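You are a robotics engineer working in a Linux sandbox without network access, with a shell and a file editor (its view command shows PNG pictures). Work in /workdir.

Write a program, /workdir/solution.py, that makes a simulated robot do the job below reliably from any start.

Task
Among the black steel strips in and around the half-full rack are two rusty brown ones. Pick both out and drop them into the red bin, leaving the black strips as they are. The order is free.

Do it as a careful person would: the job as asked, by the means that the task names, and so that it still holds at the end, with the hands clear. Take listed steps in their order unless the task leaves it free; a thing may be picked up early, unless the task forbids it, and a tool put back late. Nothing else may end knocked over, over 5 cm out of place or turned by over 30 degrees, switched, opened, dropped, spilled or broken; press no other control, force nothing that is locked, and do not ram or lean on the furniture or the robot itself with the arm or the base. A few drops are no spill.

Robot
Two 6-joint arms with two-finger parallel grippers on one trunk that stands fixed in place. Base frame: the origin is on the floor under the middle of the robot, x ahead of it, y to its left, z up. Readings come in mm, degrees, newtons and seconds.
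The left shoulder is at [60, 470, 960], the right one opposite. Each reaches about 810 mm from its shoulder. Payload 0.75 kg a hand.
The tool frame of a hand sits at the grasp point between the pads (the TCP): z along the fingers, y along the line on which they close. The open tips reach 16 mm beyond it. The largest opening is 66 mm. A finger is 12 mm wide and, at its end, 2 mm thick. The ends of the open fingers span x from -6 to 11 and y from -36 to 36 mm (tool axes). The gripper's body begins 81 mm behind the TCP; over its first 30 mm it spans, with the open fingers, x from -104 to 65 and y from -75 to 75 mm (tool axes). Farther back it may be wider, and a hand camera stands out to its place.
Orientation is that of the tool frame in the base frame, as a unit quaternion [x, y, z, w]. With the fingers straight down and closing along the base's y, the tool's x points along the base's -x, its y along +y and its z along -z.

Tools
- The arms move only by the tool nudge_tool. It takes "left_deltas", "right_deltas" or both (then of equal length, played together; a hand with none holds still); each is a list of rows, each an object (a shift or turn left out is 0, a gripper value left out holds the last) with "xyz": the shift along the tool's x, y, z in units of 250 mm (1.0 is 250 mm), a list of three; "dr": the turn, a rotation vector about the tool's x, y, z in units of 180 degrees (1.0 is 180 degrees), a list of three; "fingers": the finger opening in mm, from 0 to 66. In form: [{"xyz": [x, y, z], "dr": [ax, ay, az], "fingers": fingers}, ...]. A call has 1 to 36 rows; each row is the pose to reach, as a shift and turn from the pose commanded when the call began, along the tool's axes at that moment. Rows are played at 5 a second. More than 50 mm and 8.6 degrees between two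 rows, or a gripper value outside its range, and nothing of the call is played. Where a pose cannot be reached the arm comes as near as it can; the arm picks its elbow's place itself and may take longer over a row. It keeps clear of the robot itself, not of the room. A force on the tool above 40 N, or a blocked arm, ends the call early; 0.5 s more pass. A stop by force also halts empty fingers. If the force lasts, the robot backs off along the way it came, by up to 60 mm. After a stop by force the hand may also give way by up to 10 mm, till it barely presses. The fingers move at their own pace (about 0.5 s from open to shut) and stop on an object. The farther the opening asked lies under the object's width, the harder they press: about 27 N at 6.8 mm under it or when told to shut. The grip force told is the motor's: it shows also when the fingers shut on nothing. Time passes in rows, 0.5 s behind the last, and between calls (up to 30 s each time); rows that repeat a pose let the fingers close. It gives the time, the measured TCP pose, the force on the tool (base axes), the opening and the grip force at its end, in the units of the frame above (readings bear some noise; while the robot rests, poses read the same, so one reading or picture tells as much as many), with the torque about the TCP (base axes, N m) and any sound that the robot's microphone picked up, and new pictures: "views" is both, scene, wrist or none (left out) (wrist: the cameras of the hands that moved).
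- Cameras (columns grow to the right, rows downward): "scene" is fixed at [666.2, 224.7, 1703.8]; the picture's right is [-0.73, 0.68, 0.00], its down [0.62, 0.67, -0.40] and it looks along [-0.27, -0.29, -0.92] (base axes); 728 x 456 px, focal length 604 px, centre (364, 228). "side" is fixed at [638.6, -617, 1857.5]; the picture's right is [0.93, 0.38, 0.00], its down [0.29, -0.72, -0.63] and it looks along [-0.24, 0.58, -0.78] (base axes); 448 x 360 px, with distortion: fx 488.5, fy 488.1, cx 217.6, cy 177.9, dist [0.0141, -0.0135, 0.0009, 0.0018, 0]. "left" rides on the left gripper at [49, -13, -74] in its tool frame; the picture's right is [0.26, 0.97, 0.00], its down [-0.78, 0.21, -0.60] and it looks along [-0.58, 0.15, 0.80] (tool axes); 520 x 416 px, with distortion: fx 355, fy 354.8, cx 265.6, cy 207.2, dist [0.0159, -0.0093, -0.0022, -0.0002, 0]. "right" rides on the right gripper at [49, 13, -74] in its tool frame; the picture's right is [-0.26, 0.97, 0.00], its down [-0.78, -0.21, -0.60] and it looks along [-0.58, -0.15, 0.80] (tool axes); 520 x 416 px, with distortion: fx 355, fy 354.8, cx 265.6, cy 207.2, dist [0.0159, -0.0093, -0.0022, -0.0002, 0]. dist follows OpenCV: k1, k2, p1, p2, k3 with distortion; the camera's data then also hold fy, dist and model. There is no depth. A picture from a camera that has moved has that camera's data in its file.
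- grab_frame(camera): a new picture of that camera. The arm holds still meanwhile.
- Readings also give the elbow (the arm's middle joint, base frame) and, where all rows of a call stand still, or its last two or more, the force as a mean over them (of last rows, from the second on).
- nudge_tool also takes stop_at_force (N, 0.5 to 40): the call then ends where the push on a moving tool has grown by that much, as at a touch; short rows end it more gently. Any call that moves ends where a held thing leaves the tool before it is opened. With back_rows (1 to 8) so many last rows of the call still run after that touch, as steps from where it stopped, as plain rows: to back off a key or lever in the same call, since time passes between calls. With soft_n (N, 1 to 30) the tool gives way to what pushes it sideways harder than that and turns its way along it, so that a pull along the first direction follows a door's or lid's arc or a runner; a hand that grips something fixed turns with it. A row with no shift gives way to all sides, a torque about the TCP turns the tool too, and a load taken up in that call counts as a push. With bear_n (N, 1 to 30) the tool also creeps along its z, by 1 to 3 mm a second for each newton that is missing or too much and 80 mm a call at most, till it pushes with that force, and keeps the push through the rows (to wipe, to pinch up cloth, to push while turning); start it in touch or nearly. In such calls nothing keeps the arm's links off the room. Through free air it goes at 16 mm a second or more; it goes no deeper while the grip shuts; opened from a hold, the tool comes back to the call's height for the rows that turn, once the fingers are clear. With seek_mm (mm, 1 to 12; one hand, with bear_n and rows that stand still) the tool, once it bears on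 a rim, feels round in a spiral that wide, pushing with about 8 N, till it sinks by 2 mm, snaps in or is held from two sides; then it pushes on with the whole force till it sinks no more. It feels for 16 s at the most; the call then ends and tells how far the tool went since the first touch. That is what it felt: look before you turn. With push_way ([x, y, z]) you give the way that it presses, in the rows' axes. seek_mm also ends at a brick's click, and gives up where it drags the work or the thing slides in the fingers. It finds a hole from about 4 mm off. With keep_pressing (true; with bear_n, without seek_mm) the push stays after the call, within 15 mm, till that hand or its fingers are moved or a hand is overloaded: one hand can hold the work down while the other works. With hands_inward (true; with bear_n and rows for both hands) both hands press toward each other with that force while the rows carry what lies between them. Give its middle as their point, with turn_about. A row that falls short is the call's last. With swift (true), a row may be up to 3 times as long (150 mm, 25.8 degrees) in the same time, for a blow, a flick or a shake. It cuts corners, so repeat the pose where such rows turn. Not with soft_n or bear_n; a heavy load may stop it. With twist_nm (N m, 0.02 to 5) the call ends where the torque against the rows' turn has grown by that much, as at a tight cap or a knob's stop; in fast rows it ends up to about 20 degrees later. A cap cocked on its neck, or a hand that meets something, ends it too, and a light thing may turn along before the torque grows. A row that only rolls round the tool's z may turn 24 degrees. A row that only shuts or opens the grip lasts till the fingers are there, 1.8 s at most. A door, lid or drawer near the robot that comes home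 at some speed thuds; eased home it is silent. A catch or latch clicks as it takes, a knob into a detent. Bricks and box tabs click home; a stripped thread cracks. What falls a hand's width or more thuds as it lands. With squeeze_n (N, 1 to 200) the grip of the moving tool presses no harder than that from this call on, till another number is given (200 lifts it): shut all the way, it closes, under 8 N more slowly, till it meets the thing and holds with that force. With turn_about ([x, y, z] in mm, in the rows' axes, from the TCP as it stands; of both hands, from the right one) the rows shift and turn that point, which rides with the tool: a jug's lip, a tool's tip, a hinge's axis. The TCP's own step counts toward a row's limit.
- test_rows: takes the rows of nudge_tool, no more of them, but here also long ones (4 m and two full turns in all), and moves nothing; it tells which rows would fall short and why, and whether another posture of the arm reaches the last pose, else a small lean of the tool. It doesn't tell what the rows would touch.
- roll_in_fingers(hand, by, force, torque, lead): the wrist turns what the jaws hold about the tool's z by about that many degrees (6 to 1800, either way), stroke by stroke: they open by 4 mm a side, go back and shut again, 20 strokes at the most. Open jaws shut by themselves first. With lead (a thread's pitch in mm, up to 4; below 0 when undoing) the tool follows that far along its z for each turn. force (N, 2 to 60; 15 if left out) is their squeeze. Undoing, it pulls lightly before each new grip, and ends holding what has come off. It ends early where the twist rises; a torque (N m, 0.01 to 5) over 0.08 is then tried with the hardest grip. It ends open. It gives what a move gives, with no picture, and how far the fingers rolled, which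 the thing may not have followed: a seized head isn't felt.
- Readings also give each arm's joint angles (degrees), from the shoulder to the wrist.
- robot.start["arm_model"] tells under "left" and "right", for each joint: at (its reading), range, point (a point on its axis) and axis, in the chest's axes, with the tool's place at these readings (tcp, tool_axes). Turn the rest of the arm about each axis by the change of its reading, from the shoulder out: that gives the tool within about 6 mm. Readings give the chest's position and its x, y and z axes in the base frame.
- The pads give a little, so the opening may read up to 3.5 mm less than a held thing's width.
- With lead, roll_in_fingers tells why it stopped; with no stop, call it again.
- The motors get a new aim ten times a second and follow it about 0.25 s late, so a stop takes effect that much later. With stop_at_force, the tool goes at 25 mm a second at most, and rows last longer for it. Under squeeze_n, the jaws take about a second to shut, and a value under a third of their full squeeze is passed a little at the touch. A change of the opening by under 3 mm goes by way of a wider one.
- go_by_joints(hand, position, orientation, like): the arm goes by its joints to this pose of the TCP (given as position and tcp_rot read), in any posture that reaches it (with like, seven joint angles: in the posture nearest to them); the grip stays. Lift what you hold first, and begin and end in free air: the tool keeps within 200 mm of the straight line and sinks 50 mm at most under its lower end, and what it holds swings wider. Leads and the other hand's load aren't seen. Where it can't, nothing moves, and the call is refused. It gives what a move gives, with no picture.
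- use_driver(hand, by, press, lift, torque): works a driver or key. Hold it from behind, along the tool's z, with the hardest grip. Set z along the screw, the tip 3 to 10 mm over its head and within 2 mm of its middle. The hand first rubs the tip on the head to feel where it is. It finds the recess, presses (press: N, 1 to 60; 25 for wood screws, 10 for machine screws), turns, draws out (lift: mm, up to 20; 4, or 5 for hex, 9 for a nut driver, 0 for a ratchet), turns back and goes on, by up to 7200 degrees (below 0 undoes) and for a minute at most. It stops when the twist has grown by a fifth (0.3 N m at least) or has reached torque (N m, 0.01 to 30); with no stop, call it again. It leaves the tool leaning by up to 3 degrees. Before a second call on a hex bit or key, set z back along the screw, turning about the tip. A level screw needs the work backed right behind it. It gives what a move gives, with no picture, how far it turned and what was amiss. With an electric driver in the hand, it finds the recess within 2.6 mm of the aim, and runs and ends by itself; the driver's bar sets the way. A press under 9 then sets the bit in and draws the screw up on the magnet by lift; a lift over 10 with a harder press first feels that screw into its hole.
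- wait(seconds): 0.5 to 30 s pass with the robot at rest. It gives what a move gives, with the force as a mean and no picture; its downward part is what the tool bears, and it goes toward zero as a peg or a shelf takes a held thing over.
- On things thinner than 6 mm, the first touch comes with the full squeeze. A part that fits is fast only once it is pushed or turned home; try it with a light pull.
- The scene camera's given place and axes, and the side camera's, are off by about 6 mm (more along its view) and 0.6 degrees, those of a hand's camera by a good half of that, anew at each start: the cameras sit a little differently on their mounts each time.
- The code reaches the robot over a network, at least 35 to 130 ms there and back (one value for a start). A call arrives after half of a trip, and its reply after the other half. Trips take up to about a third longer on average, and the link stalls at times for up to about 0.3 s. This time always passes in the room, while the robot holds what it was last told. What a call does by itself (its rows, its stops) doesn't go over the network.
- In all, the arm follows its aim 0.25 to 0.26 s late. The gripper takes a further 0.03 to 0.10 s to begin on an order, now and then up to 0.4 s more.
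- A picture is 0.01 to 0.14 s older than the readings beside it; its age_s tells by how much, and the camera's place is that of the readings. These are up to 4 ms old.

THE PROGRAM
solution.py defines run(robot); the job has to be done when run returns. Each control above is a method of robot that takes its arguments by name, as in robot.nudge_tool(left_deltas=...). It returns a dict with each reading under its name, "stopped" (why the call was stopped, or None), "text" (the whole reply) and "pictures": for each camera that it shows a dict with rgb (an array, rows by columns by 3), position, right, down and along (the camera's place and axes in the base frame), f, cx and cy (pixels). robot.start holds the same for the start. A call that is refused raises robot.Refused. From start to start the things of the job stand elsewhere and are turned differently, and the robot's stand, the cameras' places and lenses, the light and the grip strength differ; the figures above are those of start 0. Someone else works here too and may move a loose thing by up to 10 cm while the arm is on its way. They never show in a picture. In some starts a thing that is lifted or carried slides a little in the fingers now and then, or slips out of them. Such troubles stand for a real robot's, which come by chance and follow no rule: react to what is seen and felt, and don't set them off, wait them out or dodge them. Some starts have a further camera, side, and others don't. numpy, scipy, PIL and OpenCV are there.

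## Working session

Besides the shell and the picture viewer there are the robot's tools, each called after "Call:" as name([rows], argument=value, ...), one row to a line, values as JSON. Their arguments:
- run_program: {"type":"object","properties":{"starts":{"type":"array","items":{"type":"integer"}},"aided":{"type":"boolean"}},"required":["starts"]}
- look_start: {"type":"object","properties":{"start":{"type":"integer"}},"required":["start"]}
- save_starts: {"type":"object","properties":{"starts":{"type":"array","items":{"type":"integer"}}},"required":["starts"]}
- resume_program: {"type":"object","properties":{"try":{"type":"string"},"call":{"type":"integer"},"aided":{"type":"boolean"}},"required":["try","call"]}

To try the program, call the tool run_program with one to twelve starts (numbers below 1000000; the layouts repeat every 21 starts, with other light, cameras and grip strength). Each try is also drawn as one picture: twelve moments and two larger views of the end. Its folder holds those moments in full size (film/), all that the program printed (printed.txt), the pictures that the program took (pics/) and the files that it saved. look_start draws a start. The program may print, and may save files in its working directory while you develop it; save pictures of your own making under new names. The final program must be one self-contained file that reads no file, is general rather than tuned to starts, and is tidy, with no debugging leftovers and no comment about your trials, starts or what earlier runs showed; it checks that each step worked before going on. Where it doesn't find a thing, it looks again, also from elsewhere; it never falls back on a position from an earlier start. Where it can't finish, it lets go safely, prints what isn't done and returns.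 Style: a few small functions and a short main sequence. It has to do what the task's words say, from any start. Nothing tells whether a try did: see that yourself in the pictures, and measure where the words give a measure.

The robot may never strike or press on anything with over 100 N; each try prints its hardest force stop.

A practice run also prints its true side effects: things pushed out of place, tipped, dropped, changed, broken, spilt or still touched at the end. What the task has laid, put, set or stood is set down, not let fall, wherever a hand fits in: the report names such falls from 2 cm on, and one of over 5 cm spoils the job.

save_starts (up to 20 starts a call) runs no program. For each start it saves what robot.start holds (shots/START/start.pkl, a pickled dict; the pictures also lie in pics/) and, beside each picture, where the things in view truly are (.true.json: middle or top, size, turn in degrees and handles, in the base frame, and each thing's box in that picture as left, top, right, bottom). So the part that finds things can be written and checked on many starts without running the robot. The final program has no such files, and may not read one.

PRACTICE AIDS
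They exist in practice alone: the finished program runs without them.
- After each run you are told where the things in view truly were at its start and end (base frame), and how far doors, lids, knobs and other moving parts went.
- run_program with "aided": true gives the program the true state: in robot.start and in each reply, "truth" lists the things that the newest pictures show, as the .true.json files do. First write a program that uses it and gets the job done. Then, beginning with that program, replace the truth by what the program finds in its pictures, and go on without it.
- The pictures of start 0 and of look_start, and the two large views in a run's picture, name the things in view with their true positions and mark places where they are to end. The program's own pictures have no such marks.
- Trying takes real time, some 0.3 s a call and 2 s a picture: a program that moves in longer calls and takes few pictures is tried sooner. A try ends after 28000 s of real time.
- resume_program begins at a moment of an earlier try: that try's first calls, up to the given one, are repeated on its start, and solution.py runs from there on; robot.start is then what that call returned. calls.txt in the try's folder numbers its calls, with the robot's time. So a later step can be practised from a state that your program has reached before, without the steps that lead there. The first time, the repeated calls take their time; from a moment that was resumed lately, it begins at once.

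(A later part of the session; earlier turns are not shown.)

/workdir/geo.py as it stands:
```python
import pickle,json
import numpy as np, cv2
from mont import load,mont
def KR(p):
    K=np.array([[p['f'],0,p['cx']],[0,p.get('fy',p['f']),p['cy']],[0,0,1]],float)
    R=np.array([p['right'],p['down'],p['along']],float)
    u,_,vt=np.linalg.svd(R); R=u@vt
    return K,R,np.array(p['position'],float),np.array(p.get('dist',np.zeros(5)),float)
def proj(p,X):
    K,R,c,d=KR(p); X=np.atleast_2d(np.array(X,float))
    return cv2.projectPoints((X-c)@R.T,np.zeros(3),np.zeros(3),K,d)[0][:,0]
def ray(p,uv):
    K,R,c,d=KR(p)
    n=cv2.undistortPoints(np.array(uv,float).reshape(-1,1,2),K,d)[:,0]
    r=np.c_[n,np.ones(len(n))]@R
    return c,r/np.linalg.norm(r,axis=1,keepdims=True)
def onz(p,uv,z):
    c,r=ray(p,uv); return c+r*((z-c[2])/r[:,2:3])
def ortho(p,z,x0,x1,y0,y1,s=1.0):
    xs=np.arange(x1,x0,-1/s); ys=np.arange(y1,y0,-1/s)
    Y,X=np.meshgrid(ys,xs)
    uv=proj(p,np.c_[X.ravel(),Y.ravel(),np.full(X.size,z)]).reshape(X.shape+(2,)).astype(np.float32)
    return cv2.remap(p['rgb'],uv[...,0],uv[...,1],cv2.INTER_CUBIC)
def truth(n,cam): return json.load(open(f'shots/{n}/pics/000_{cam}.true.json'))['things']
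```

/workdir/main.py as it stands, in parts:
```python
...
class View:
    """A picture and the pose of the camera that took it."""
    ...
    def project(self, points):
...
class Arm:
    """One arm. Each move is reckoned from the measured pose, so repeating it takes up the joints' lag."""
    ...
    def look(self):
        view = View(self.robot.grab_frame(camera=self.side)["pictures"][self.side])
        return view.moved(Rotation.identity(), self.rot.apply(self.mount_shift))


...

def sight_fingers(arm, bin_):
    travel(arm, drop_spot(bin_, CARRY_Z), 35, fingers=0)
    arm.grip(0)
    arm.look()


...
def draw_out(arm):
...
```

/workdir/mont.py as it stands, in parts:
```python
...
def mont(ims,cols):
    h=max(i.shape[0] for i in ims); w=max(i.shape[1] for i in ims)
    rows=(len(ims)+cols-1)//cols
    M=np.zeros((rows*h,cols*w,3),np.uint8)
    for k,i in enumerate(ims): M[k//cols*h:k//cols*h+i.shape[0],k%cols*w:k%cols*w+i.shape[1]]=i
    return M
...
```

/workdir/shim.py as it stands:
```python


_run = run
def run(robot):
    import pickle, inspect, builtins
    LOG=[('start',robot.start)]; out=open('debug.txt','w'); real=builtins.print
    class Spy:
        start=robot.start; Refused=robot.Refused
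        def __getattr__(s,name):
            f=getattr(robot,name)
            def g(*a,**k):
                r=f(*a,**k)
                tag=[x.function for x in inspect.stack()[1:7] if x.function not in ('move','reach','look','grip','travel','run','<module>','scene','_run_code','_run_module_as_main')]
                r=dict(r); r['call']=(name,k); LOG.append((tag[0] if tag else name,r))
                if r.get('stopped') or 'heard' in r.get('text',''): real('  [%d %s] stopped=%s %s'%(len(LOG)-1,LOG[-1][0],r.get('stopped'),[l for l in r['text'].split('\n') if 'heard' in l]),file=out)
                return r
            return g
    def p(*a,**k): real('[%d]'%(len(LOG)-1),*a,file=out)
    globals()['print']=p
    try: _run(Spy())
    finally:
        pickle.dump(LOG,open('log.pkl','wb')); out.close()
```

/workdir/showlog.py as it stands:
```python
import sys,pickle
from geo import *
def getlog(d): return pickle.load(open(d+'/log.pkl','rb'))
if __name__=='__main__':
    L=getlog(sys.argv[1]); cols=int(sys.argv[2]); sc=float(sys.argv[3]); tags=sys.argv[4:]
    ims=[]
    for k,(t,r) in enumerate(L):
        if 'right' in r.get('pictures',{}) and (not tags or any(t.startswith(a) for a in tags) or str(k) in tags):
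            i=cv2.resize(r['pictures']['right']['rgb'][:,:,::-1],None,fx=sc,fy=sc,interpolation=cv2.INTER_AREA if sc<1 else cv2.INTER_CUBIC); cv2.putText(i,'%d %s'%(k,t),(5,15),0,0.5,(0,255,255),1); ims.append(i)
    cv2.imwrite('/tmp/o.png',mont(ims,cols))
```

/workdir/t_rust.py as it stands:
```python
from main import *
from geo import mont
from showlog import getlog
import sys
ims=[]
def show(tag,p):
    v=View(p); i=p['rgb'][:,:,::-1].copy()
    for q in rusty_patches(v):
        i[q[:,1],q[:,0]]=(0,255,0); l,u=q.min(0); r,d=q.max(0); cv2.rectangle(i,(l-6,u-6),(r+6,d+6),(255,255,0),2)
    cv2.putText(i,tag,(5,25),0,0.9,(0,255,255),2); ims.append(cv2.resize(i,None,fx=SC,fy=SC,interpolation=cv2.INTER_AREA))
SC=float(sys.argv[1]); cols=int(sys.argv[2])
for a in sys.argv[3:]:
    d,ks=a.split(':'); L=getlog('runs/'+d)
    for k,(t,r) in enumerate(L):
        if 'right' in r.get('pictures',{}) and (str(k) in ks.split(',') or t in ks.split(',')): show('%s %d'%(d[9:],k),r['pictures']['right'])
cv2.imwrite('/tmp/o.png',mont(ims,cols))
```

Call:
run_program(starts=[4,11,1,2,5,6], aided=true)

```text
start 4: the program ran to its end; ended at 80 s after 70 calls; force stops 0; side effects: none; picture: runs/007_start4/film.png
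truly, at the start (base frame, mm): rusty strip middle [310.0, 82.0, 788.0], turned 67.0 degrees; reject bin middle [553.0, 19.0, 802.0], turned 10.0 degrees; rusty strip middle [313.0, -48.0, 788.0], turned 127.0 degrees; racked strip middle [279.0, -91.0, 788.0], turned 42.0 degrees; racked strip middle [288.0, -92.0, 788.0], turned -80.0 degrees; racked strip middle [272.0, -82.0, 788.0], turned 154.0 degrees; racked strip middle [282.0, -82.0, 788.0], turned 164.0 degrees; racked strip middle [298.0, -91.0, 788.0], turned 109.0 degrees; racked strip middle [293.0, -82.0, 788.0], turned 92.0 degrees; racked strip middle [279.0, -75.0, 788.0], turned -34.0 degrees; racked strip middle [307.0, -91.0, 788.0], turned 143.0 degrees; racked strip middle [289.0, -74.0, 788.0], turned 20.0 degrees; racked strip middle [304.0, -83.0, 788.0], turned -1.0 degrees; racked strip middle [298.0, -75.0, 788.0], turned -125.0 degrees; racked strip middle [272.0, -66.0, 788.0], turned -166.0 degrees; racked strip middle [319.0, -92.0, 788.0], turned 11.0 degrees
truly, at the end (base frame, mm): rusty strip middle [310.0, 80.0, 788.0], turned -103.0 degrees; reject bin middle [553.0, 19.0, 802.0], turned 10.0 degrees; rusty strip middle [518.0, -5.0, 746.0], turned -122.0 degrees; plastic cup middle [700.0, -120.0, 776.0], turned -90.0 degrees; racked strip middle [380.0, -23.0, 788.0], turned 22.0 degrees; racked strip middle [379.0, -7.0, 788.0], turned -89.0 degrees; racked strip middle [379.0, 13.0, 788.0], turned 80.0 degrees; racked strip middle [378.0, -40.0, 788.0], turned 153.0 degrees; racked strip middle [379.0, -59.0, 788.0], turned -61.0 degrees; racked strip middle [380.0, 28.0, 787.0], turned 67.0 degrees; racked strip middle [374.0, -13.0, 788.0], turned 83.0 degrees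; racked strip middle [373.0, -31.0, 788.0], turned 158.0 degrees; racked strip middle [374.0, 4.0, 788.0], turned 129.0 degrees; racked strip middle [374.0, -48.0, 788.0], turned 93.0 degrees; racked strip middle [379.0, -75.0, 788.0], turned 9.0 degrees; racked strip middle [375.0, 21.0, 788.0], turned 64.0 degrees

start 11: the program ran to its end; ended at 79 s after 72 calls; force stops 0; side effects: none; picture: runs/007_start11/film.png
truly, at the start (base frame, mm): rusty strip middle [310.0, 132.0, 788.0], turned 67.0 degrees; reject bin middle [533.0, 157.0, 802.0], turned -7.0 degrees; rusty strip middle [313.0, 2.0, 788.0], turned 127.0 degrees; racked strip middle [279.0, -41.0, 788.0], turned 42.0 degrees; racked strip middle [288.0, -42.0, 788.0], turned -80.0 degrees; racked strip middle [282.0, -33.0, 788.0], turned 164.0 degrees; racked strip middle [293.0, -32.0, 788.0], turned 92.0 degrees; racked strip middle [272.0, -32.0, 788.0], turned 154.0 degrees; racked strip middle [298.0, -41.0, 788.0], turned 109.0 degrees; racked strip middle [279.0, -25.0, 788.0], turned -34.0 degrees; racked strip middle [289.0, -24.0, 788.0], turned 20.0 degrees; racked strip middle [298.0, -25.0, 788.0], turned -125.0 degrees; racked strip middle [304.0, -33.0, 788.0], turned -1.0 degrees; racked strip middle [307.0, -41.0, 788.0], turned 143.0 degrees; racked strip middle [284.0, -15.0, 788.0], turned 33.0 degrees; racked strip middle [294.0, -17.0, 788.0], turned -79.0 degrees
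truly, at the end (base frame, mm): rusty strip middle [535.0, 101.0, 748.0], turned -146.0 degrees; reject bin middle [533.0, 157.0, 802.0], turned -7.0 degrees; rusty strip middle [550.0, 92.0, 745.0], turned -100.0 degrees; racked strip middle [379.0, 97.0, 788.0], turned -41.0 degrees; racked strip middle [379.0, 113.0, 788.0], turned 175.0 degrees; racked strip middle [380.0, 78.0, 787.0], turned 63.0 degrees; racked strip middle [379.0, 131.0, 787.0], turned -35.0 degrees; racked strip middle [380.0, 149.0, 788.0], turned -99.0 degrees; racked strip middle [374.0, 104.0, 788.0], turned -109.0 degrees; racked strip middle [375.0, 121.0, 788.0], turned -112.0 degrees; racked strip middle [379.0, 61.0, 788.0], turned 80.0 degrees; racked strip middle [374.0, 89.0, 787.0], turned -12.0 degrees; racked strip middle [374.0, 139.0, 787.0], turned 88.0 degrees; racked strip middle [380.0, 165.0, 788.0], turned 79.0 degrees; racked strip middle [374.0, 69.0, 788.0], turned 71.0 degrees; racked strip middle [369.0, 97.0, 788.0], turned 133.0 degrees

start 1: the program ran to its end; ended at 81 s after 71 calls; force stops 0; side effects: none; picture: runs/007_start1/film.png
truly, at the start (base frame, mm): rusty strip middle [310.0, 82.0, 788.0], turned 67.0 degrees; reject bin middle [518.0, -16.0, 802.0], turned 175.0 degrees; rusty strip middle [313.0, -48.0, 788.0], turned 127.0 degrees; racked strip middle [319.0, -92.0, 788.0], turned 11.0 degrees; racked strip middle [307.0, -91.0, 788.0], turned 143.0 degrees; racked strip middle [329.0, -93.0, 788.0], turned -54.0 degrees; racked strip middle [298.0, -91.0, 788.0], turned 109.0 degrees; racked strip middle [288.0, -92.0, 788.0], turned -80.0 degrees; racked strip middle [338.0, -91.0, 788.0], turned 125.0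 degrees; racked strip middle [314.0, -84.0, 788.0], turned -40.0 degrees; racked strip middle [322.0, -83.0, 788.0], turned -165.0 degrees; racked strip middle [304.0, -83.0, 788.0], turned -1.0 degrees; racked strip middle [279.0, -91.0, 788.0], turned 42.0 degrees; racked strip middle [349.0, -92.0, 788.0], turned 13.0 degrees; racked strip middle [334.0, -83.0, 788.0], turned 16.0 degrees; racked strip middle [293.0, -82.0, 788.0], turned 92.0 degrees
truly, at the end (base frame, mm): rusty strip middle [472.0, -80.0, 748.0], turned -113.0 degrees; reject bin middle [518.0, -16.0, 802.0], turned 175.0 degrees; rusty strip middle [486.0, -80.0, 746.0], turned -141.0 degrees; racked strip middle [378.0, -40.0, 788.0], turned 153.0 degrees; racked strip middle [378.0, -57.0, 787.0], turned -92.0 degrees; racked strip middle [378.0, -24.0, 787.0], turned 51.0 degrees; racked strip middle [377.0, -75.0, 787.0], turned 28.0 degrees; racked strip middle [374.0, -50.0, 788.0], turned 94.0 degrees; racked strip middle [379.0, -7.0, 788.0], turned -89.0 degrees; racked strip middle [373.0, -31.0, 788.0], turned 158.0 degrees; racked strip middle [373.0, -65.0, 787.0], turned -60.0 degrees; racked strip middle [374.0, -15.0, 788.0], turned 84.0 degrees; racked strip middle [378.0, -93.0, 788.0], turned 99.0 degrees; racked strip middle [369.0, -57.0, 788.0], turned -102.0 degrees; racked strip middle [367.0, -40.0, 788.0], turned -178.0 degrees; racked strip middle [379.0, 11.0, 788.0], turned 80.0 degrees

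start 2: the program ran to its end; ended at 74 s after 68 calls; force stops 0; side effects: none; picture: runs/007_start2/film.png
truly, at the start (base frame, mm): rusty strip middle [310.0, 82.0, 788.0], turned 67.0 degrees; reject bin middle [523.0, 86.0, 802.0], turned 2.0 degrees; rusty strip middle [313.0, -48.0, 788.0], turned 127.0 degrees; racked strip middle [329.0, -93.0, 788.0], turned -54.0 degrees; racked strip middle [338.0, -91.0, 788.0], turned 125.0 degrees; racked strip middle [349.0, -92.0, 788.0], turned 13.0 degrees; racked strip middle [319.0, -92.0, 788.0], turned 11.0 degrees; racked strip middle [334.0, -83.0, 788.0], turned 16.0 degrees; racked strip middle [358.0, -91.0, 788.0], turned 73.0 degrees; racked strip middle [344.0, -83.0, 788.0], turned 8.0 degrees; racked strip middle [322.0, -83.0, 788.0], turned -165.0 degrees; racked strip middle [354.0, -84.0, 788.0], turned -5.0 degrees; racked strip middle [314.0, -84.0, 788.0], turned -40.0 degrees; racked strip middle [368.0, -91.0, 788.0], turned 95.0 degrees; racked strip middle [338.0, -76.0, 788.0], turned -117.0 degrees; racked strip middle [327.0, -74.0, 788.0], turned 157.0 degrees
truly, at the end (base frame, mm): rusty strip middle [497.0, 6.0, 745.0], turned -154.0 degrees; reject bin middle [523.0, 86.0, 802.0], turned 2.0 degrees; rusty strip middle [500.0, 34.0, 745.0], turned -155.0 degrees; racked strip middle [380.0, 45.0, 788.0], turned -45.0 degrees; racked strip middle [380.0, 28.0, 787.0], turned 67.0 degrees; racked strip middle [379.0, 63.0, 788.0], turned 175.0 degrees; racked strip middle [381.0, 80.0, 788.0], turned -29.0 degrees; racked strip middle [379.0, 12.0, 788.0], turned 80.0 degrees; racked strip middle [374.0, 54.0, 788.0], turned -109.0 degrees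; racked strip middle [374.0, 39.0, 787.0], turned -2.0 degrees; racked strip middle [375.0, 21.0, 788.0], turned 64.0 degrees; racked strip middle [375.0, 71.0, 788.0], turned -111.0 degrees; racked strip middle [379.0, -7.0, 788.0], turned -89.0 degrees; racked strip middle [380.0, 99.0, 788.0], turned -103.0 degrees; racked strip middle [370.0, 28.0, 788.0], turned -70.0 degrees; racked strip middle [369.0, 47.0, 788.0], turned 133.0 degrees

start 5: the program ran to its end; ended at 21 s after 16 calls; force stops 0; side effects: none; picture: runs/007_start5/film.png
truly, at the start (base frame, mm): rusty strip middle [310.0, 82.0, 788.0], turned 67.0 degrees; reject bin middle [507.0, -67.0, 802.0], turned 177.0 degrees; rusty strip middle [313.0, -48.0, 788.0], turned 127.0 degrees; racked strip middle [368.0, -91.0, 788.0], turned 95.0 degrees; racked strip middle [378.0, -91.0, 788.0], turned 109.0 degrees; racked strip middle [358.0, -91.0, 788.0], turned 73.0 degrees; racked strip middle [349.0, -92.0, 788.0], turned 13.0 degrees; racked strip middle [338.0, -91.0, 788.0], turned 125.0 degrees; racked strip middle [329.0, -93.0, 788.0], turned -54.0 degrees; racked strip middle [374.0, -83.0, 788.0], turned 14.0 degrees; racked strip middle [354.0, -84.0, 788.0], turned -5.0 degrees; racked strip middle [363.0, -83.0, 788.0], turned 116.0 degrees; racked strip middle [319.0, -92.0, 788.0], turned 11.0 degrees; racked strip middle [344.0, -83.0, 788.0], turned 8.0 degrees; racked strip middle [334.0, -83.0, 788.0], turned 16.0 degrees; racked strip middle [307.0, -91.0, 788.0], turned 143.0 degrees
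truly, at the end (base frame, mm): rusty strip middle [310.0, 82.0, 788.0], turned 67.0 degrees; reject bin middle [507.0, -67.0, 802.0], turned 177.0 degrees; rusty strip middle [313.0, -48.0, 788.0], turned 127.0 degrees; racked strip middle [310.0, -23.0, 788.0], turned -10.0 degrees; racked strip middle [319.0, -23.0, 788.0], turned -69.0 degrees; racked strip middle [294.0, -30.0, 787.0], turned 167.0 degrees; racked strip middle [298.0, -22.0, 788.0], turned -171.0 degrees; racked strip middle [305.0, -14.0, 788.0], turned -48.0 degrees; racked strip middle [313.0, -13.0, 788.0], turned 126.0 degrees; racked strip middle [289.0, -23.0, 788.0], turned -81.0 degrees; racked strip middle [328.0, -23.0, 788.0], turned 175.0 degrees; racked strip middle [323.0, -14.0, 788.0], turned -155.0 degrees; racked strip middle [293.0, -13.0, 788.0], turned 161.0 degrees; racked strip middle [283.0, -31.0, 788.0], turned -132.0 degrees; racked strip middle [334.0, -32.0, 788.0], turned -76.0 degrees; racked strip middle [284.0, -47.0, 788.0], turned 33.0 degrees

start 6: the program ran to its end; ended at 82 s after 72 calls; force stops 0; side effects: none; picture: runs/007_start6/film.png
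truly, at the start (base frame, mm): rusty strip middle [310.0, 132.0, 788.0], turned 67.0 degrees; reject bin middle [528.0, 106.0, 802.0], turned 171.0 degrees; rusty strip middle [313.0, 2.0, 788.0], turned 127.0 degrees; racked strip middle [288.0, -42.0, 788.0], turned -80.0 degrees; racked strip middle [279.0, -41.0, 788.0], turned 42.0 degrees; racked strip middle [298.0, -41.0, 788.0], turned 109.0 degrees; racked strip middle [282.0, -33.0, 788.0], turned 164.0 degrees; racked strip middle [293.0, -32.0, 788.0], turned 92.0 degrees; racked strip middle [272.0, -32.0, 788.0], turned 154.0 degrees; racked strip middle [307.0, -41.0, 788.0], turned 143.0 degrees; racked strip middle [304.0, -33.0, 788.0], turned -1.0 degrees; racked strip middle [279.0, -25.0, 788.0], turned -34.0 degrees; racked strip middle [289.0, -24.0, 788.0], turned 20.0 degrees; racked strip middle [298.0, -25.0, 788.0], turned -125.0 degrees; racked strip middle [314.0, -34.0, 788.0], turned -40.0 degrees; racked strip middle [294.0, -17.0, 788.0], turned -79.0 degrees
truly, at the end (base frame, mm): rusty strip middle [487.0, 47.0, 745.0], turned -133.0 degrees; reject bin middle [528.0, 106.0, 802.0], turned 171.0 degrees; rusty strip middle [490.0, 68.0, 746.0], turned -147.0 degrees; racked strip middle [380.0, 78.0, 787.0], turned 83.0 degrees; racked strip middle [379.0, 61.0, 788.0], turned 79.0 degrees; racked strip middle [379.0, 97.0, 788.0], turned -41.0 degrees; racked strip middle [379.0, 43.0, 788.0], turned -89.0 degrees; racked strip middle [379.0, 113.0, 788.0], turned 175.0 degrees; racked strip middle [374.0, 69.0, 788.0], turned 70.0 degrees; racked strip middle [374.0, 89.0, 787.0], turned 18.0 degrees; racked strip middle [374.0, 104.0, 788.0], turned -109.0 degrees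; racked strip middle [374.0, 54.0, 788.0], turned 128.0 degrees; racked strip middle [370.0, 78.0, 788.0], turned -70.0 degrees; racked strip middle [378.0, 26.0, 788.0], turned 24.0 degrees; racked strip middle [379.0, 131.0, 787.0], turned -36.0 degrees; racked strip middle [375.0, 121.0, 788.0], turned -112.0 degrees
```

```bash
cd /workdir && for s in 4 5; do echo == $s; cat runs/007_start$s/debug.txt; done; for s in 11 1 2 6; do echo == $s; grep -v lift runs/007_start$s/debug.txt; done
```

```text
== 4
[8] survey [[314.  96. 830.]
 [314. -44. 830.]]
[10] locate [314.  -40.6 840.4] [  3.3   4.4 -88.7] [-0.4 -0.1  0. ]
[12] locate [314.  -41.7 840.3] [ -0.   -1.  -55.6] [-0.9 -0.   0.1]
[14] locate [313.6 -42.1 840.3] [ -1.6  -4.  -37.8] [-0.9  0.2  0.1]
[16] locate [313.3 -42.9 840.5] [ -0.2  -0.9 -19.2] [-1.5  0.   0.1]
[18] locate [312.9 -43.3 840.3] [-0.6 -0.6  3.6] [-0.8  0.2  0.7]
[20]   lift [-0.1  0.1  0.2] [2.0, 1.8, -3.7] None
[21]   lift [-1.2 -1.   0.2] [3.1, 6.6, -7.1] None
[22]   lift [-1.1 -2.   2.6] [0.9, 1.3, -9.1] None
[23]   lift [-0.7 -1.6  6.6] [-1.5, -1.0, -10.2] None
[24]   lift [-0.3 -0.5 21.6] [-1.2, -3.0, -9.3] None
[25]   lift [-0.2 -0.1 38. ] [-1.4, -2.0, -10.0] None
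[26]   lift [ 0.7  0.6 54.9] [-1.0, -1.9, -9.5] None
[30] bin [557.2258148   21.82893927] [590.60394162  59.43804655]
  [33 deliver] stopped=None ['heard: thud']
[33] heard True
[39] survey [[314.  96. 830.]]
[41] locate [313.7  88.3 840.4] [  0.7  -6.7 -89.1] [-1.6 -0.7  0.1]
[45] locate [313.2  88.3 840.6] [ -0.6   0.4 -55.1] [-1.5 -0.1  0.1]
[47] locate [313.3  88.2 840.7] [ -2.4  -1.4 -42.9] [-1.2 -0.2 -0.2]
[49] locate [313.   88.  840.7] [ -2.4  -1.4 -36.2] [-1.6 -0.1  0.3]
[51] locate [313.2  87.9 839.9] [-1.3 -2.1 -2.7] [-1.4 -2.5 -0.1]
[53]   lift [ 0.2  0.5 -0.5] [7.7, 14.5, -3.6] None
[54]   lift [-1.  -0.1 -0.6] [2.4, 6.4, -7.5] None
[55]   lift [-2.2 -1.4  0.7] [-1.1, -1.2, -7.9] None
[56]   lift [-1.6 -1.1  5.2] [-0.2, 2.1, -7.8] None
[57]   lift [ 1.2  0.9 21. ] [-0.8, -2.0, -9.1] None
[58]   lift [ 2.3  0.8 40.2] [3.7, 6.5, -6.4] None
[59]   lift [ 0.3 -1.3 56.4] [-1.9, -4.4, -8.4] None
[63] bin [557.52470995  21.6225142 ] [589.18342957  61.10612987]
[66] heard False
== 5
[8] survey [[312.  89. 830.]
 [312. -48. 830.]
 [255. -98. 830.]]
[10] TROUBLE the strip is lost from sight
[16] survey [[312.  89. 830.]
 [311. -48. 830.]]
== 11
[8] survey [[311. 123. 830.]
 [315.  -0. 830.]]
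[11] locate [314.4   6.6 824.8] [  0.9   6.6 -89.9] [ 3.7  0.8 -0.2]
[13] locate [313.8   6.4 825.5] [ -1.8   0.9 -54.3] [ 3.7  1.6 -0.2]
[15] locate [313.4   6.5 825.5] [ -1.8  -3.6 -38.6] [ 3.7  2.  -0.4]
[17] locate [312.7   5.6 825.2] [  0.4  -2.9 -22.4] [ 3.3  1.9 -0.3]
[19] locate [312.1   5.8 825.4] [-0.   0.3  6.1] [ 2.8  1.5 -0.3]
[31] bin [547.68354875 156.85232179] [547.64270264 157.817648  ]
  [34 deliver] stopped=None ['heard: thud']
[34] heard True
[40] survey [[312. 122. 830.]]
[43] locate [314.6 135.4 823.4] [  1.9  13.2 -92.1] [2.8 1.1 0.1]
[45] locate [313.2 136.7 823.2] [ -1.4   1.1 -55.9] [ 3.3  1.4 -0. ]
[47] locate [311.1 135.9 823. ] [ -2.4  -3.4 -38.1] [ 2.7  2.3 -0.3]
[49] locate [311.4 135.8 823.2] [ -0.   -1.2 -21. ] [ 2.1  1.2 -0.2]
[51] locate [310.6 135.9 823.6] [-0.3  0.9  5. ] [ 2.4  1.5 -0.5]
[65] bin [547.61781736 157.15835158] [547.91517577 157.5046606 ]
  [68 deliver] stopped=None ['heard: thud']
[68] heard True
== 1
[8] survey [[309.  62. 830.]
 [311. -56. 830.]]
[11] locate [316.6 -54.7 814.8] [   6.7    1.5 -100.2] [ 3.9 -2.9 -0. ]
[13] locate [314.  -55.8 816.3] [ -1.3  -3.5 -54. ] [ 4.  -2.4 -0. ]
[15] locate [314.1 -56.1 816.2] [ -2.7  -4.  -36.7] [ 3.8 -2.3 -0.2]
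[17] locate [314.2 -56.6 816.4] [ -1.1  -1.2 -20.1] [ 3.6 -2.7 -0.1]
[19] locate [313.5 -57.  816.5] [-0.6  1.   3.2] [ 3.5 -3.1 -0.1]
[31] bin [517.55465002  -7.93184465] [517.39256926 -15.18260246]
  [34 deliver] stopped=None ['heard: thud']
[34] heard True
[40] survey [[309.  60. 830.]]
[43] locate [316.9  72.  814.6] [   9.5   12.2 -101.2] [ 3.8 -2.8 -0.1]
[45] locate [314.8  72.7 815.9] [  1.3  -1.5 -53.9] [ 3.9 -2.  -0.1]
[47] locate [315.   72.2 816. ] [  0.2  -2.3 -38.4] [ 3.8 -2.  -0.4]
[49] locate [315.2  72.  815.8] [ -2.2   0.4 -19.2] [ 3.6 -3.  -0.2]
[51] locate [315.3  72.6 815.5] [-1.1  1.2  1.5] [ 4.4 -1.6  0.4]
[64] bin [517.59131751  -7.43847906] [517.21041965 -15.87042612]
  [67 deliver] stopped=None ['heard: thud']
[67] heard True
== 2
[8] survey [[309.  89. 830.]
 [310. -48. 830.]]
[10] locate [311.5 -40.4 839.5] [  3.2  10.2 -88.5] [ 1.4  0.2 -0. ]
[12] locate [311.6 -40.1 839.6] [  1.2   3.5 -54.1] [ 1.   0.7 -0. ]
[14] locate [311.3 -40.9 839.4] [ -2.4  -5.2 -40.1] [ 1.1  0.7 -0.6]
[16] locate [310.5 -41.7 839.5] [ -0.6  -2.2 -20.3] [0.7 0.7 0. ]
[18] locate [310.6 -41.4 841.8] [0.6 0.2 6. ] [ 2.4 -4.3  0.1]
[30] bin [521.24467719  84.84663459] [521.40411115  82.4907922 ]
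  [33 deliver] stopped=None ['heard: thud']
[33] heard True
[39] survey [[309.  89. 830.]]
[41] locate [311.2  91.5 838.1] [  5.4   1.4 -88.6] [ 0.9  0.5 -0. ]
[43] locate [310.2  89.1 838.5] [ -0.7  -4.6 -59.2] [ 0.5  0.8 -0. ]
[45] locate [309.6  88.9 838.7] [ -1.8  -0.4 -36.1] [ 0.7  1.2 -0.3]
[47] locate [310.   88.6 838.6] [ -1.8  -0.  -19.9] [ 0.7  1.1 -0.3]
[49] locate [310.2  88.9 838.7] [-0.2  1.4  4.1] [0.7 1.3 0.2]
[62] bin [521.28103299  85.27842882] [521.45062726  81.87731975]
[65] heard False
== 6
[8] survey [[309. 138. 830.]
 [309.   1. 830.]]
[11] locate [314.5   5.1 839.9] [  6.1   5.2 -75.3] [ 0.7 -3.1  0.2]
[13] locate [313.7   4.1 840. ] [  0.1  -3.2 -54.2] [ 0.1 -2.6  0.3]
[15] locate [314.5   4.4 840.7] [  0.8  -1.1 -38.8] [ 0.9 -3.2  0.2]
[17] locate [313.7   3.3 840. ] [ -1.8  -1.9 -21.1] [ 0.1 -2.7  0. ]
[19] locate [313.7   3.8 840.3] [0.1 1.3 5.4] [-1.1 -2.3 -0.2]
[32] bin [523.88560942 111.14785567] [524.07092396 110.64666232]
  [35 deliver] stopped=None ['heard: thud']
[35] heard True
[41] survey [[308. 136. 830.]]
[44] locate [314.4 132.3 840.9] [  6.3  -5.7 -74.8] [-0.2 -3.4  0.1]
[46] locate [314.9 132.1 841.1] [  2.3  -1.7 -59.6] [-0.1 -2.9  0.3]
[48] locate [315.4 131.9 841.2] [  1.2  -0.7 -33.6] [-0.4 -3.6  0.4]
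[50] locate [315.  131.7 841. ] [  0.2  -0.2 -21.2] [-0.8 -3.4  0.6]
[52] locate [314.6 131.9 840.4] [-1.2  0.2  4.6] [ 0.2 -2.7  0.2]
[65] bin [523.19074417 111.20912752] [523.83513028 111.56083573]
[68] heard False
```

```bash
cd /workdir && python3 t_rust.py 1 2 007_start5:8,10 007_start4:51,64 && cp /tmp/o.png /tmp/o1.png; python3 - <<'E'
from showlog import *
L=getlog('runs/007_start4')
for k in range(44,62):
    t,r=L[k]
    if 'right_position' in r: print(k,t,r['time'],r['right_position'],r['right_width'],r['right_finger_force'],r['right_ft_force'],r['right_joint angles'],r['stopped'])
print(L[52][1]['text']); print(L[57][1]['text'])
E
```

```text
44 pick 52.9 [313.8, 87.9, 895.7] 66.1 0.0 [6.1, 14.7, -2.9] [63.9, 47.4, 0.0, 48.7, 5.5, 68.4, 165.1] None
46 pick 54.8 [315.7, 89.6, 883.6] 13.6 0.1 [10.1, 20.4, 0.0] [63.9, 47.1, 0.0, 51.9, 5.3, 64.0, 165.1] None
48 pick 56.6 [315.4, 89.4, 876.9] 13.6 0.0 [-1.6, -1.7, 1.2] [64.0, 47.1, 0.0, 53.2, 5.3, 62.4, 164.8] None
50 pick 58.9 [314.5, 90.0, 842.6] 13.6 0.0 [3.8, 4.9, 6.2] [64.1, 49.6, 0.0, 55.0, 5.4, 58.8, 164.7] None
52 pick 61.0 [312.8, 88.1, 838.4] 0.0 23.6 [-4.2, -7.4, 2.4] [64.1, 50.0, 0.0, 54.9, 5.4, 59.3, 164.6] None
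53 draw_out 61.8 [313.0, 88.6, 837.9] 0.0 23.3 [7.7, 14.5, -3.6] [64.1, 50.0, 0.0, 55.0, 5.4, 58.9, 164.6] None
54 draw_out 62.6 [311.8, 88.0, 837.8] 0.0 23.4 [2.4, 6.4, -7.5] [64.2, 50.0, 0.0, 55.0, 5.4, 59.3, 164.6] None
55 draw_out 63.4 [310.6, 86.7, 839.1] 0.0 23.3 [-1.1, -1.2, -7.9] [64.2, 49.9, 0.0, 55.0, 5.4, 60.0, 164.6] None
56 draw_out 64.3 [311.2, 87.0, 843.6] 0.0 24.1 [-0.2, 2.1, -7.8] [64.2, 49.6, 0.0, 54.6, 5.4, 60.4, 164.8] None
57 draw_out 65.5 [314.0, 89.0, 859.4] 0.0 23.5 [-0.8, -2.0, -9.1] [64.0, 49.3, 0.0, 52.1, 5.4, 63.2, 164.9] None
58 draw_out 66.7 [315.1, 88.9, 878.6] 0.0 23.5 [3.7, 6.5, -6.4] [64.0, 47.5, 0.0, 52.0, 5.0, 64.0, 165.5] None
59 draw_out 67.9 [313.1, 86.8, 894.8] 0.0 23.6 [-1.9, -4.4, -8.4] [64.1, 46.9, 0.0, 49.8, 4.9, 67.7, 165.7] None
61 deliver 69.9 [310.8, 86.4, 971.8] 0.0 23.3 [0.2, -1.7, -8.2] [64.3, 41.6, 0.0, 45.6, 4.5, 73.2, 166.1] None
time: 61.0
left_position: [188.0, 349.3, 999.1]
left_tcp_rot: [-0.001, 1.0, 0.001, -0.003]
left_ft_force: [2.2, -2.2, -0.7]
left_mean force: [1.7, -1.83, -0.42]
left_ft_torque: [0.01, 0.0, 0.02]
left_width: 66.1
left_finger_force: 0.0
left_joint angles: [43.1, -34.3, 0.0, 132.4, 0.2, 82.2, 43.1]
left_elbow: [-27.2, 552.2, 1241.3]
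right_position: [312.8, 88.1, 838.4]
right_tcp_rot: [0.773, 0.618, 0.107, -0.096]
right_ft_force: [-4.2, -7.4, 2.4]
right_mean force: [-3.99, -9.15, 3.1]
right_ft_torque: [-0.32, 0.11, 0.07]
right_width: 0.0
right_finger_force: 23.6
right_joint angles: [64.1, 50.0, 0.0, 54.9, 5.4, 59.3, 164.6]
right_elbow: [177.0, -229.1, 1107.0]
right joints allow a turn about the tool's z of: [10.0, -340.0]
chest position: [-0.0, -0.1, 960.0]
chest axes: [[1.0, 0.0, 0.0], [0.0, 1.0, 0.0], [0.0, 0.0, 1.0]]
time: 65.5
left_position: [188.0, 349.4, 999.3]
left_tcp_rot: [-0.001, 1.0, 0.001, -0.003]
left_ft_force: [1.5, -1.7, -0.1]
left_ft_torque: [-0.02, -0.03, 0.01]
left_width: 66.1
left_finger_force: 0.1
left_joint angles: [43.1, -34.3, 0.0, 132.4, 0.2, 82.2, 43.1]
left_elbow: [-28.0, 551.9, 1241.0]
right_position: [314.0, 89.0, 859.4]
right_tcp_rot: [0.773, 0.618, 0.104, -0.096]
right_ft_force: [-0.8, -2.0, -9.1]
right_ft_torque: [0.3, -0.1, 0.04]
right_width: 0.0
right_finger_force: 23.5
right_joint angles: [64.0, 49.3, 0.0, 52.1, 5.4, 63.2, 164.9]
right_elbow: [177.1, -231.1, 1110.0]
right joints allow a turn about the tool's z of: [10.0, -340.0]
chest position: [-0.0, -0.1, 960.0]
chest axes: [[1.0, 0.0, 0.0], [0.0, 1.0, 0.0], [0.0, 0.0, 1.0]]
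```

View /tmp/o1.png

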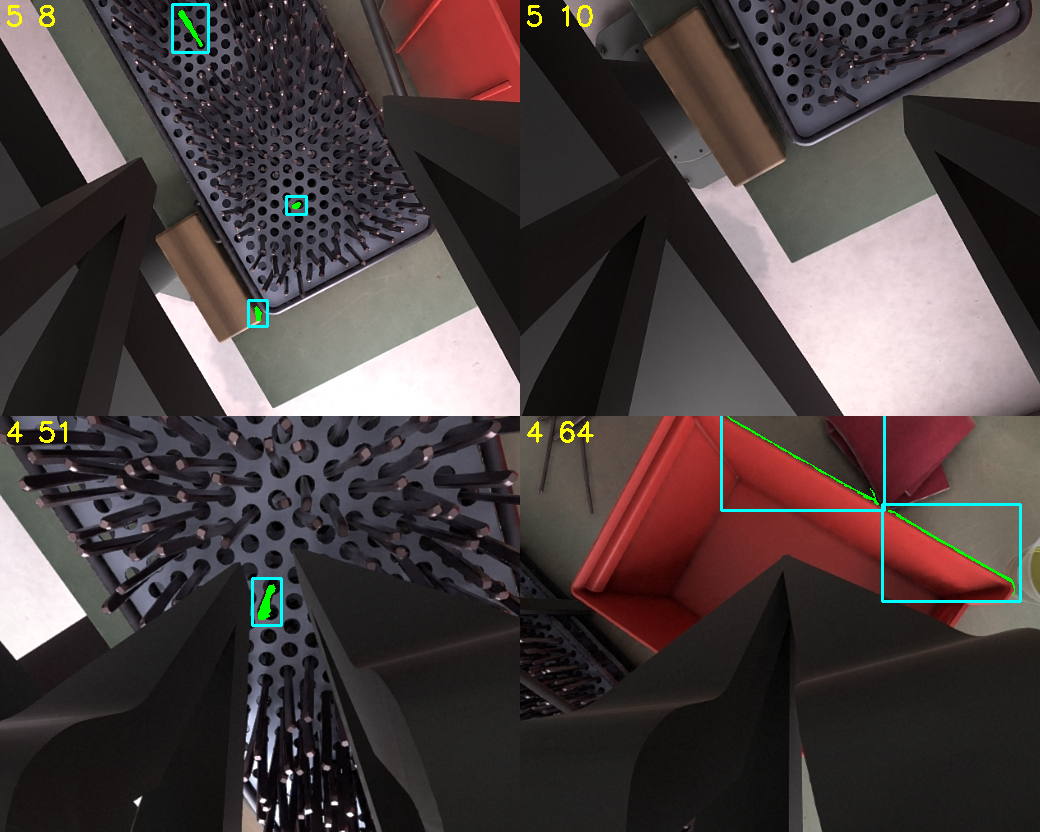

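```bash
cd /workdir && sed -n 48,62p runs/007_start4/calls.txt | cut -c1-200; cat main.py > solution.py; cat >> solution.py <<'E'

def run(robot):
    arm = Arm(robot, "right")
    arm.look()
    orig=arm.move
    def mv(*a,**k):
        r=orig(*a,**k); arm.look(); return r
    arm.move=mv
    draw_out(arm)
E
cat shim.py >> solution.py
```

```text
48 56.6 s nudge_tool
49 56.8 s grab_frame
50 58.9 s nudge_tool
51 59.0 s grab_frame
52 61.0 s nudge_tool
53 61.8 s nudge_tool
54 62.6 s nudge_tool
55 63.4 s nudge_tool
56 64.3 s nudge_tool
57 65.5 s nudge_tool
58 66.7 s nudge_tool
59 67.9 s nudge_tool
60 68.0 s grab_frame
61 69.9 s nudge_tool
62 72.7 s nudge_tool
```

Call:
resume_program(try="007_start4", call=52, aided=true)

```text
start 4: the program ran to its end; ended at 69 s after 15 calls; force stops 0; side effects: none; picture: runs/008_start4/film.png
truly, at the start (base frame, mm): rusty strip middle [310.0, 82.0, 788.0], turned 67.0 degrees; reject bin middle [553.0, 19.0, 802.0], turned 10.0 degrees; rusty strip middle [313.0, -48.0, 788.0], turned 127.0 degrees; racked strip middle [279.0, -91.0, 788.0], turned 42.0 degrees; racked strip middle [288.0, -92.0, 788.0], turned -80.0 degrees; racked strip middle [272.0, -82.0, 788.0], turned 154.0 degrees; racked strip middle [282.0, -82.0, 788.0], turned 164.0 degrees; racked strip middle [298.0, -91.0, 788.0], turned 109.0 degrees; racked strip middle [293.0, -82.0, 788.0], turned 92.0 degrees; racked strip middle [279.0, -75.0, 788.0], turned -34.0 degrees; racked strip middle [307.0, -91.0, 788.0], turned 143.0 degrees; racked strip middle [289.0, -74.0, 788.0], turned 20.0 degrees; racked strip middle [304.0, -83.0, 788.0], turned -1.0 degrees; racked strip middle [298.0, -75.0, 788.0], turned -125.0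 degrees; racked strip middle [272.0, -66.0, 788.0], turned -166.0 degrees; racked strip middle [319.0, -92.0, 788.0], turned 11.0 degrees
truly, at the end (base frame, mm): rusty strip middle [310.0, 80.0, 787.0], turned -99.0 degrees; reject bin middle [553.0, 19.0, 802.0], turned 10.0 degrees; rusty strip middle [518.0, -5.0, 746.0], turned -122.0 degrees; racked strip middle [331.0, 99.0, 788.0], turned 14.0 degrees; racked strip middle [335.0, 74.0, 788.0], turned 76.0 degrees; racked strip middle [314.0, 107.0, 788.0], turned -145.0 degrees; racked strip middle [340.0, 82.0, 788.0], turned 71.0 degrees; racked strip middle [306.0, 108.0, 788.0], turned 40.0 degrees; racked strip middle [326.0, 107.0, 788.0], turned -8.0 degrees; racked strip middle [291.0, 99.0, 788.0], turned -28.0 degrees; racked strip middle [340.0, 98.0, 788.0], turned -115.0 degrees; racked strip middle [335.0, 106.0, 788.0], turned -122.0 degrees; racked strip middle [296.0, 109.0, 788.0], turned 66.0 degrees; racked strip middle [284.0, 90.0, 788.0], turned -173.0 degrees; racked strip middle [346.0, 90.0, 788.0], turned -17.0 degrees; racked strip middle [345.0, 74.0, 788.0], turned 89.0 degrees
```

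```bash
cd /workdir && python3 - <<'E'
from showlog import *
L=getlog('runs/008_start4'); ims=[]
L0=getlog('runs/007_start4')
for k,(t,r) in [(51,L0[51])]+list(enumerate(L)):
    if 'right' in r.get('pictures',{}):
        i=r['pictures']['right']['rgb'][60:300,170:350,::-1]; i=cv2.resize(i,None,fx=1.6,fy=1.6,interpolation=cv2.INTER_CUBIC); i=np.uint8(255*(i/255.)**0.7); cv2.putText(i,str(k),(5,15),0,0.5,(0,255,255),1); ims.append(i)
        tr=[ (x['centre'],x.get('tilt')) for x in r.get('truth',[]) if x['name']=='rusty strip'] if isinstance(r.get('truth'),list) else r.get('truth') and list(r['truth'].keys())
        print(k,tr)
cv2.imwrite('/tmp/o.png',mont(ims,5))
E
```

```text
51 [([310.0, 82.0, 788.0], 90), ([518.0, -5.0, 746.0], 90)]
1 [([310.0, 81.0, 787.0], 95), ([518.0, -5.0, 746.0], 90)]
3 [([311.0, 81.0, 787.0], 95), ([518.0, -5.0, 746.0], 90)]
5 [([310.0, 80.0, 788.0], 89), ([518.0, -5.0, 746.0], 90)]
7 [([310.0, 80.0, 787.0], 89), ([518.0, -5.0, 746.0], 90)]
9 [([310.0, 80.0, 787.0], 89), ([518.0, -5.0, 746.0], 90)]
11 [([310.0, 80.0, 787.0], 89), ([518.0, -5.0, 746.0], 90)]
13 [([310.0, 80.0, 787.0], 89), ([518.0, -5.0, 746.0], 90)]
15 [([310.0, 80.0, 787.0], 89), ([518.0, -5.0, 746.0], 90)]
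```

View /tmp/o.png

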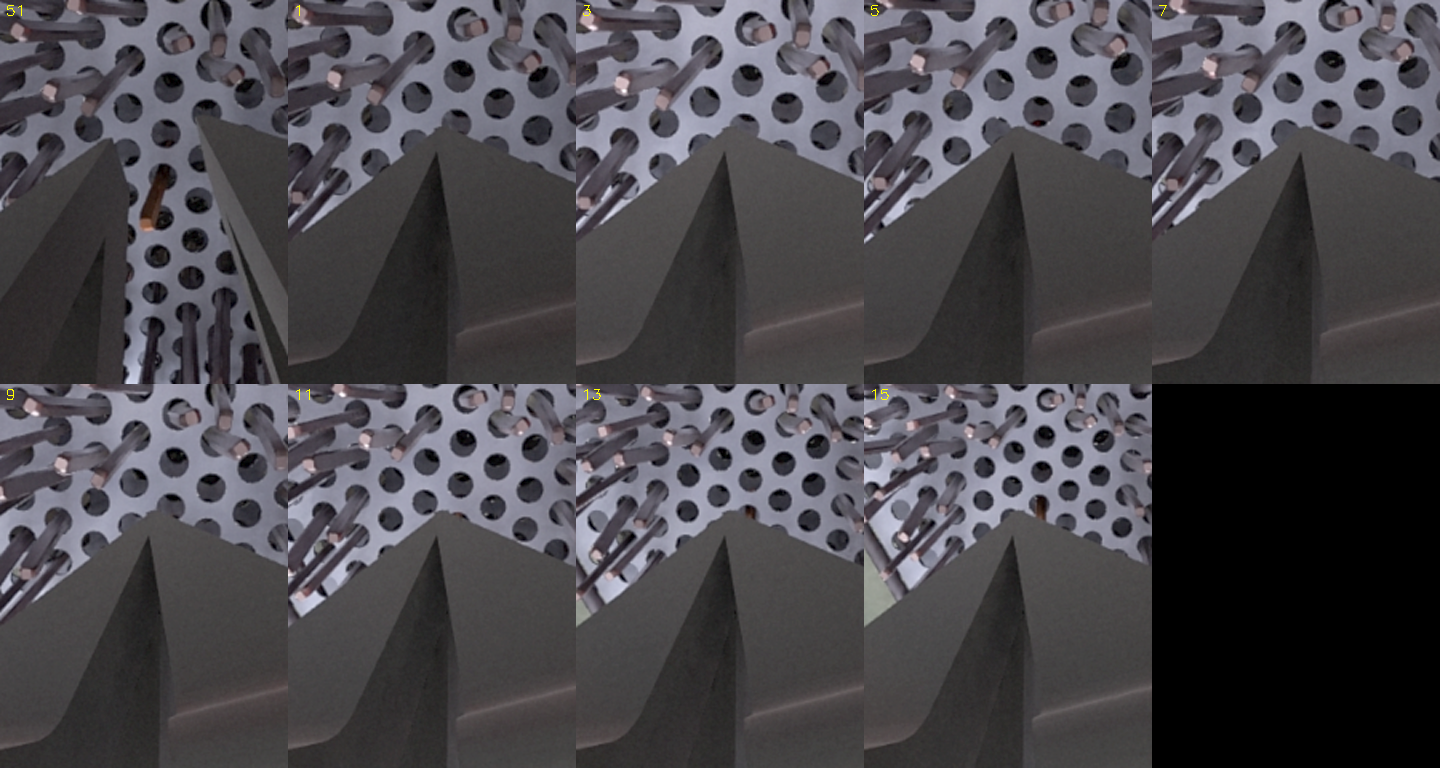

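```bash
cd /workdir && python3 - <<'E'
from showlog import *
ims=[]
for s in (4,11,1,2,6):
    L=getlog('runs/007_start%d'%s)
    a=[r for t,r in L if t=='sight_fingers' and 'right' in r.get('pictures',{})][0]
    b=[r for t,r in L if t=='deliver' and 'right' in r.get('pictures',{})][-1]
    for r in (a,b):
        i=r['pictures']['right']['rgb'][:,:,::-1]; i=np.uint8(255*(i/255.)**0.8); i=cv2.resize(i,None,fx=.75,fy=.75,interpolation=cv2.INTER_AREA); cv2.putText(i,str(s),(5,15),0,0.5,(0,255,255),1); ims.append(i)
cv2.imwrite('/tmp/o.png',mont(ims,4))
E
```

```text
(no output)
```

View /tmp/o.png

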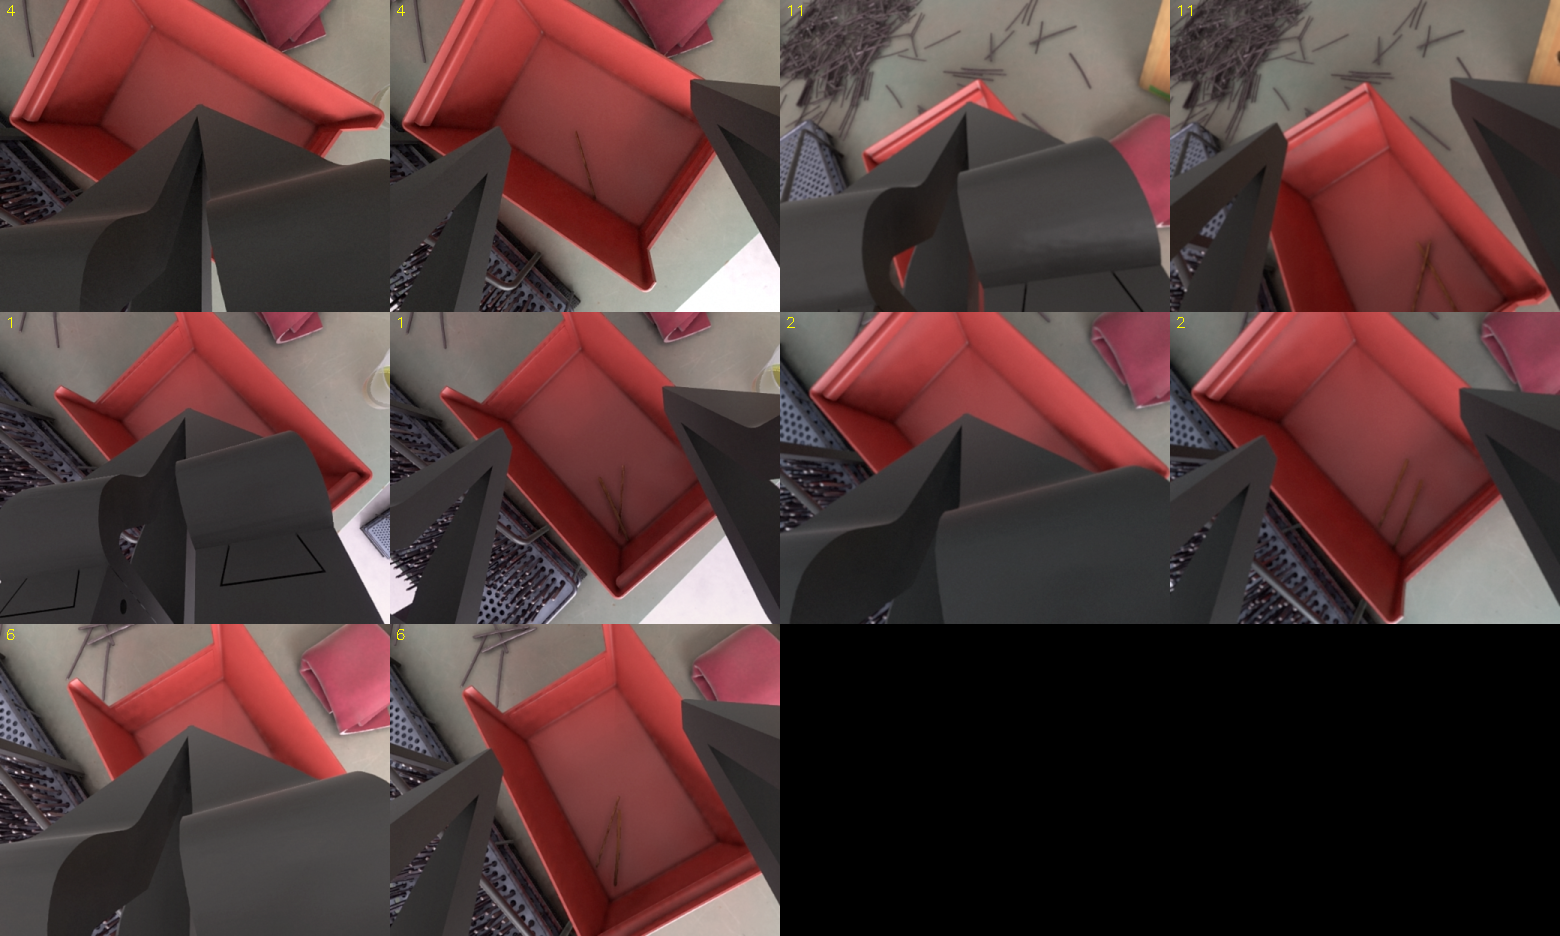

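```bash
cd /workdir && python3 - <<'E'
from showlog import *
from main import *
ims=[]
for s in (4,11,1,2,6):
    L=getlog('runs/007_start%d'%s)
    a=[r for t,r in L if t=='sight_fingers' and 'right' in r.get('pictures',{})][0]
    b=[r for t,r in L if t=='deliver' and 'right' in r.get('pictures',{})][-1]
    k=[k for k,(t,r) in enumerate(L) if r is b][0]; rd=L[k-1][1]
    R=Rotation.from_quat(rd['right_tcp_rot']); P=np.array(rd['right_position'])
    v=View(b['pictures']['right']); 
    print(s,v.focal,v.centre,np.round(R.inv().apply(v.pos-P),1),np.round(R.inv().apply(v.rot.apply([0,0,1])),3),rd['right_width'])
    for r,y in ((a,0),(b,-33),(b,33)):
        px=v.project(P+R.apply([6,y,16]))[0]; c=np.round(px).astype(int)
        i=r['pictures']['right']['rgb'][c[1]-40:c[1]+50,c[0]-45:c[0]+45,::-1]; i=np.uint8(255*(i/255.)**0.6); i=cv2.resize(i,None,fx=3.4,fy=3.4,interpolation=cv2.INTER_CUBIC); cv2.circle(i,(int(45.5*3.4),int(40.5*3.4)),3,(0,255,0),-1); cv2.putText(i,str(s),(5,15),0,0.5,(0,255,255),1); ims.append(i)
ims=[ims[3*j+i] for i in range(3) for j in range(5)]
cv2.imwrite('/tmp/o.png',mont(ims,5))
E
```

```text
4 [355.  354.8] [265.6 207.2] [ 49.3  13.9 -74.8] [-0.575 -0.153  0.804] 66.1
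11 [355.  354.8] [265.6 207.2] [ 49.6  13.1 -74.3] [-0.577 -0.152  0.803] 65.9
1 [355.  354.8] [265.6 207.2] [ 46.9  12.5 -72.5] [-0.578 -0.151  0.802] 65.9
2 [355.  354.8] [265.6 207.2] [ 49.   13.4 -74.7] [-0.578 -0.154  0.802] 66.0
6 [355.  354.8] [265.6 207.2] [ 48.7  12.7 -74.1] [-0.578 -0.153  0.801] 66.1
```

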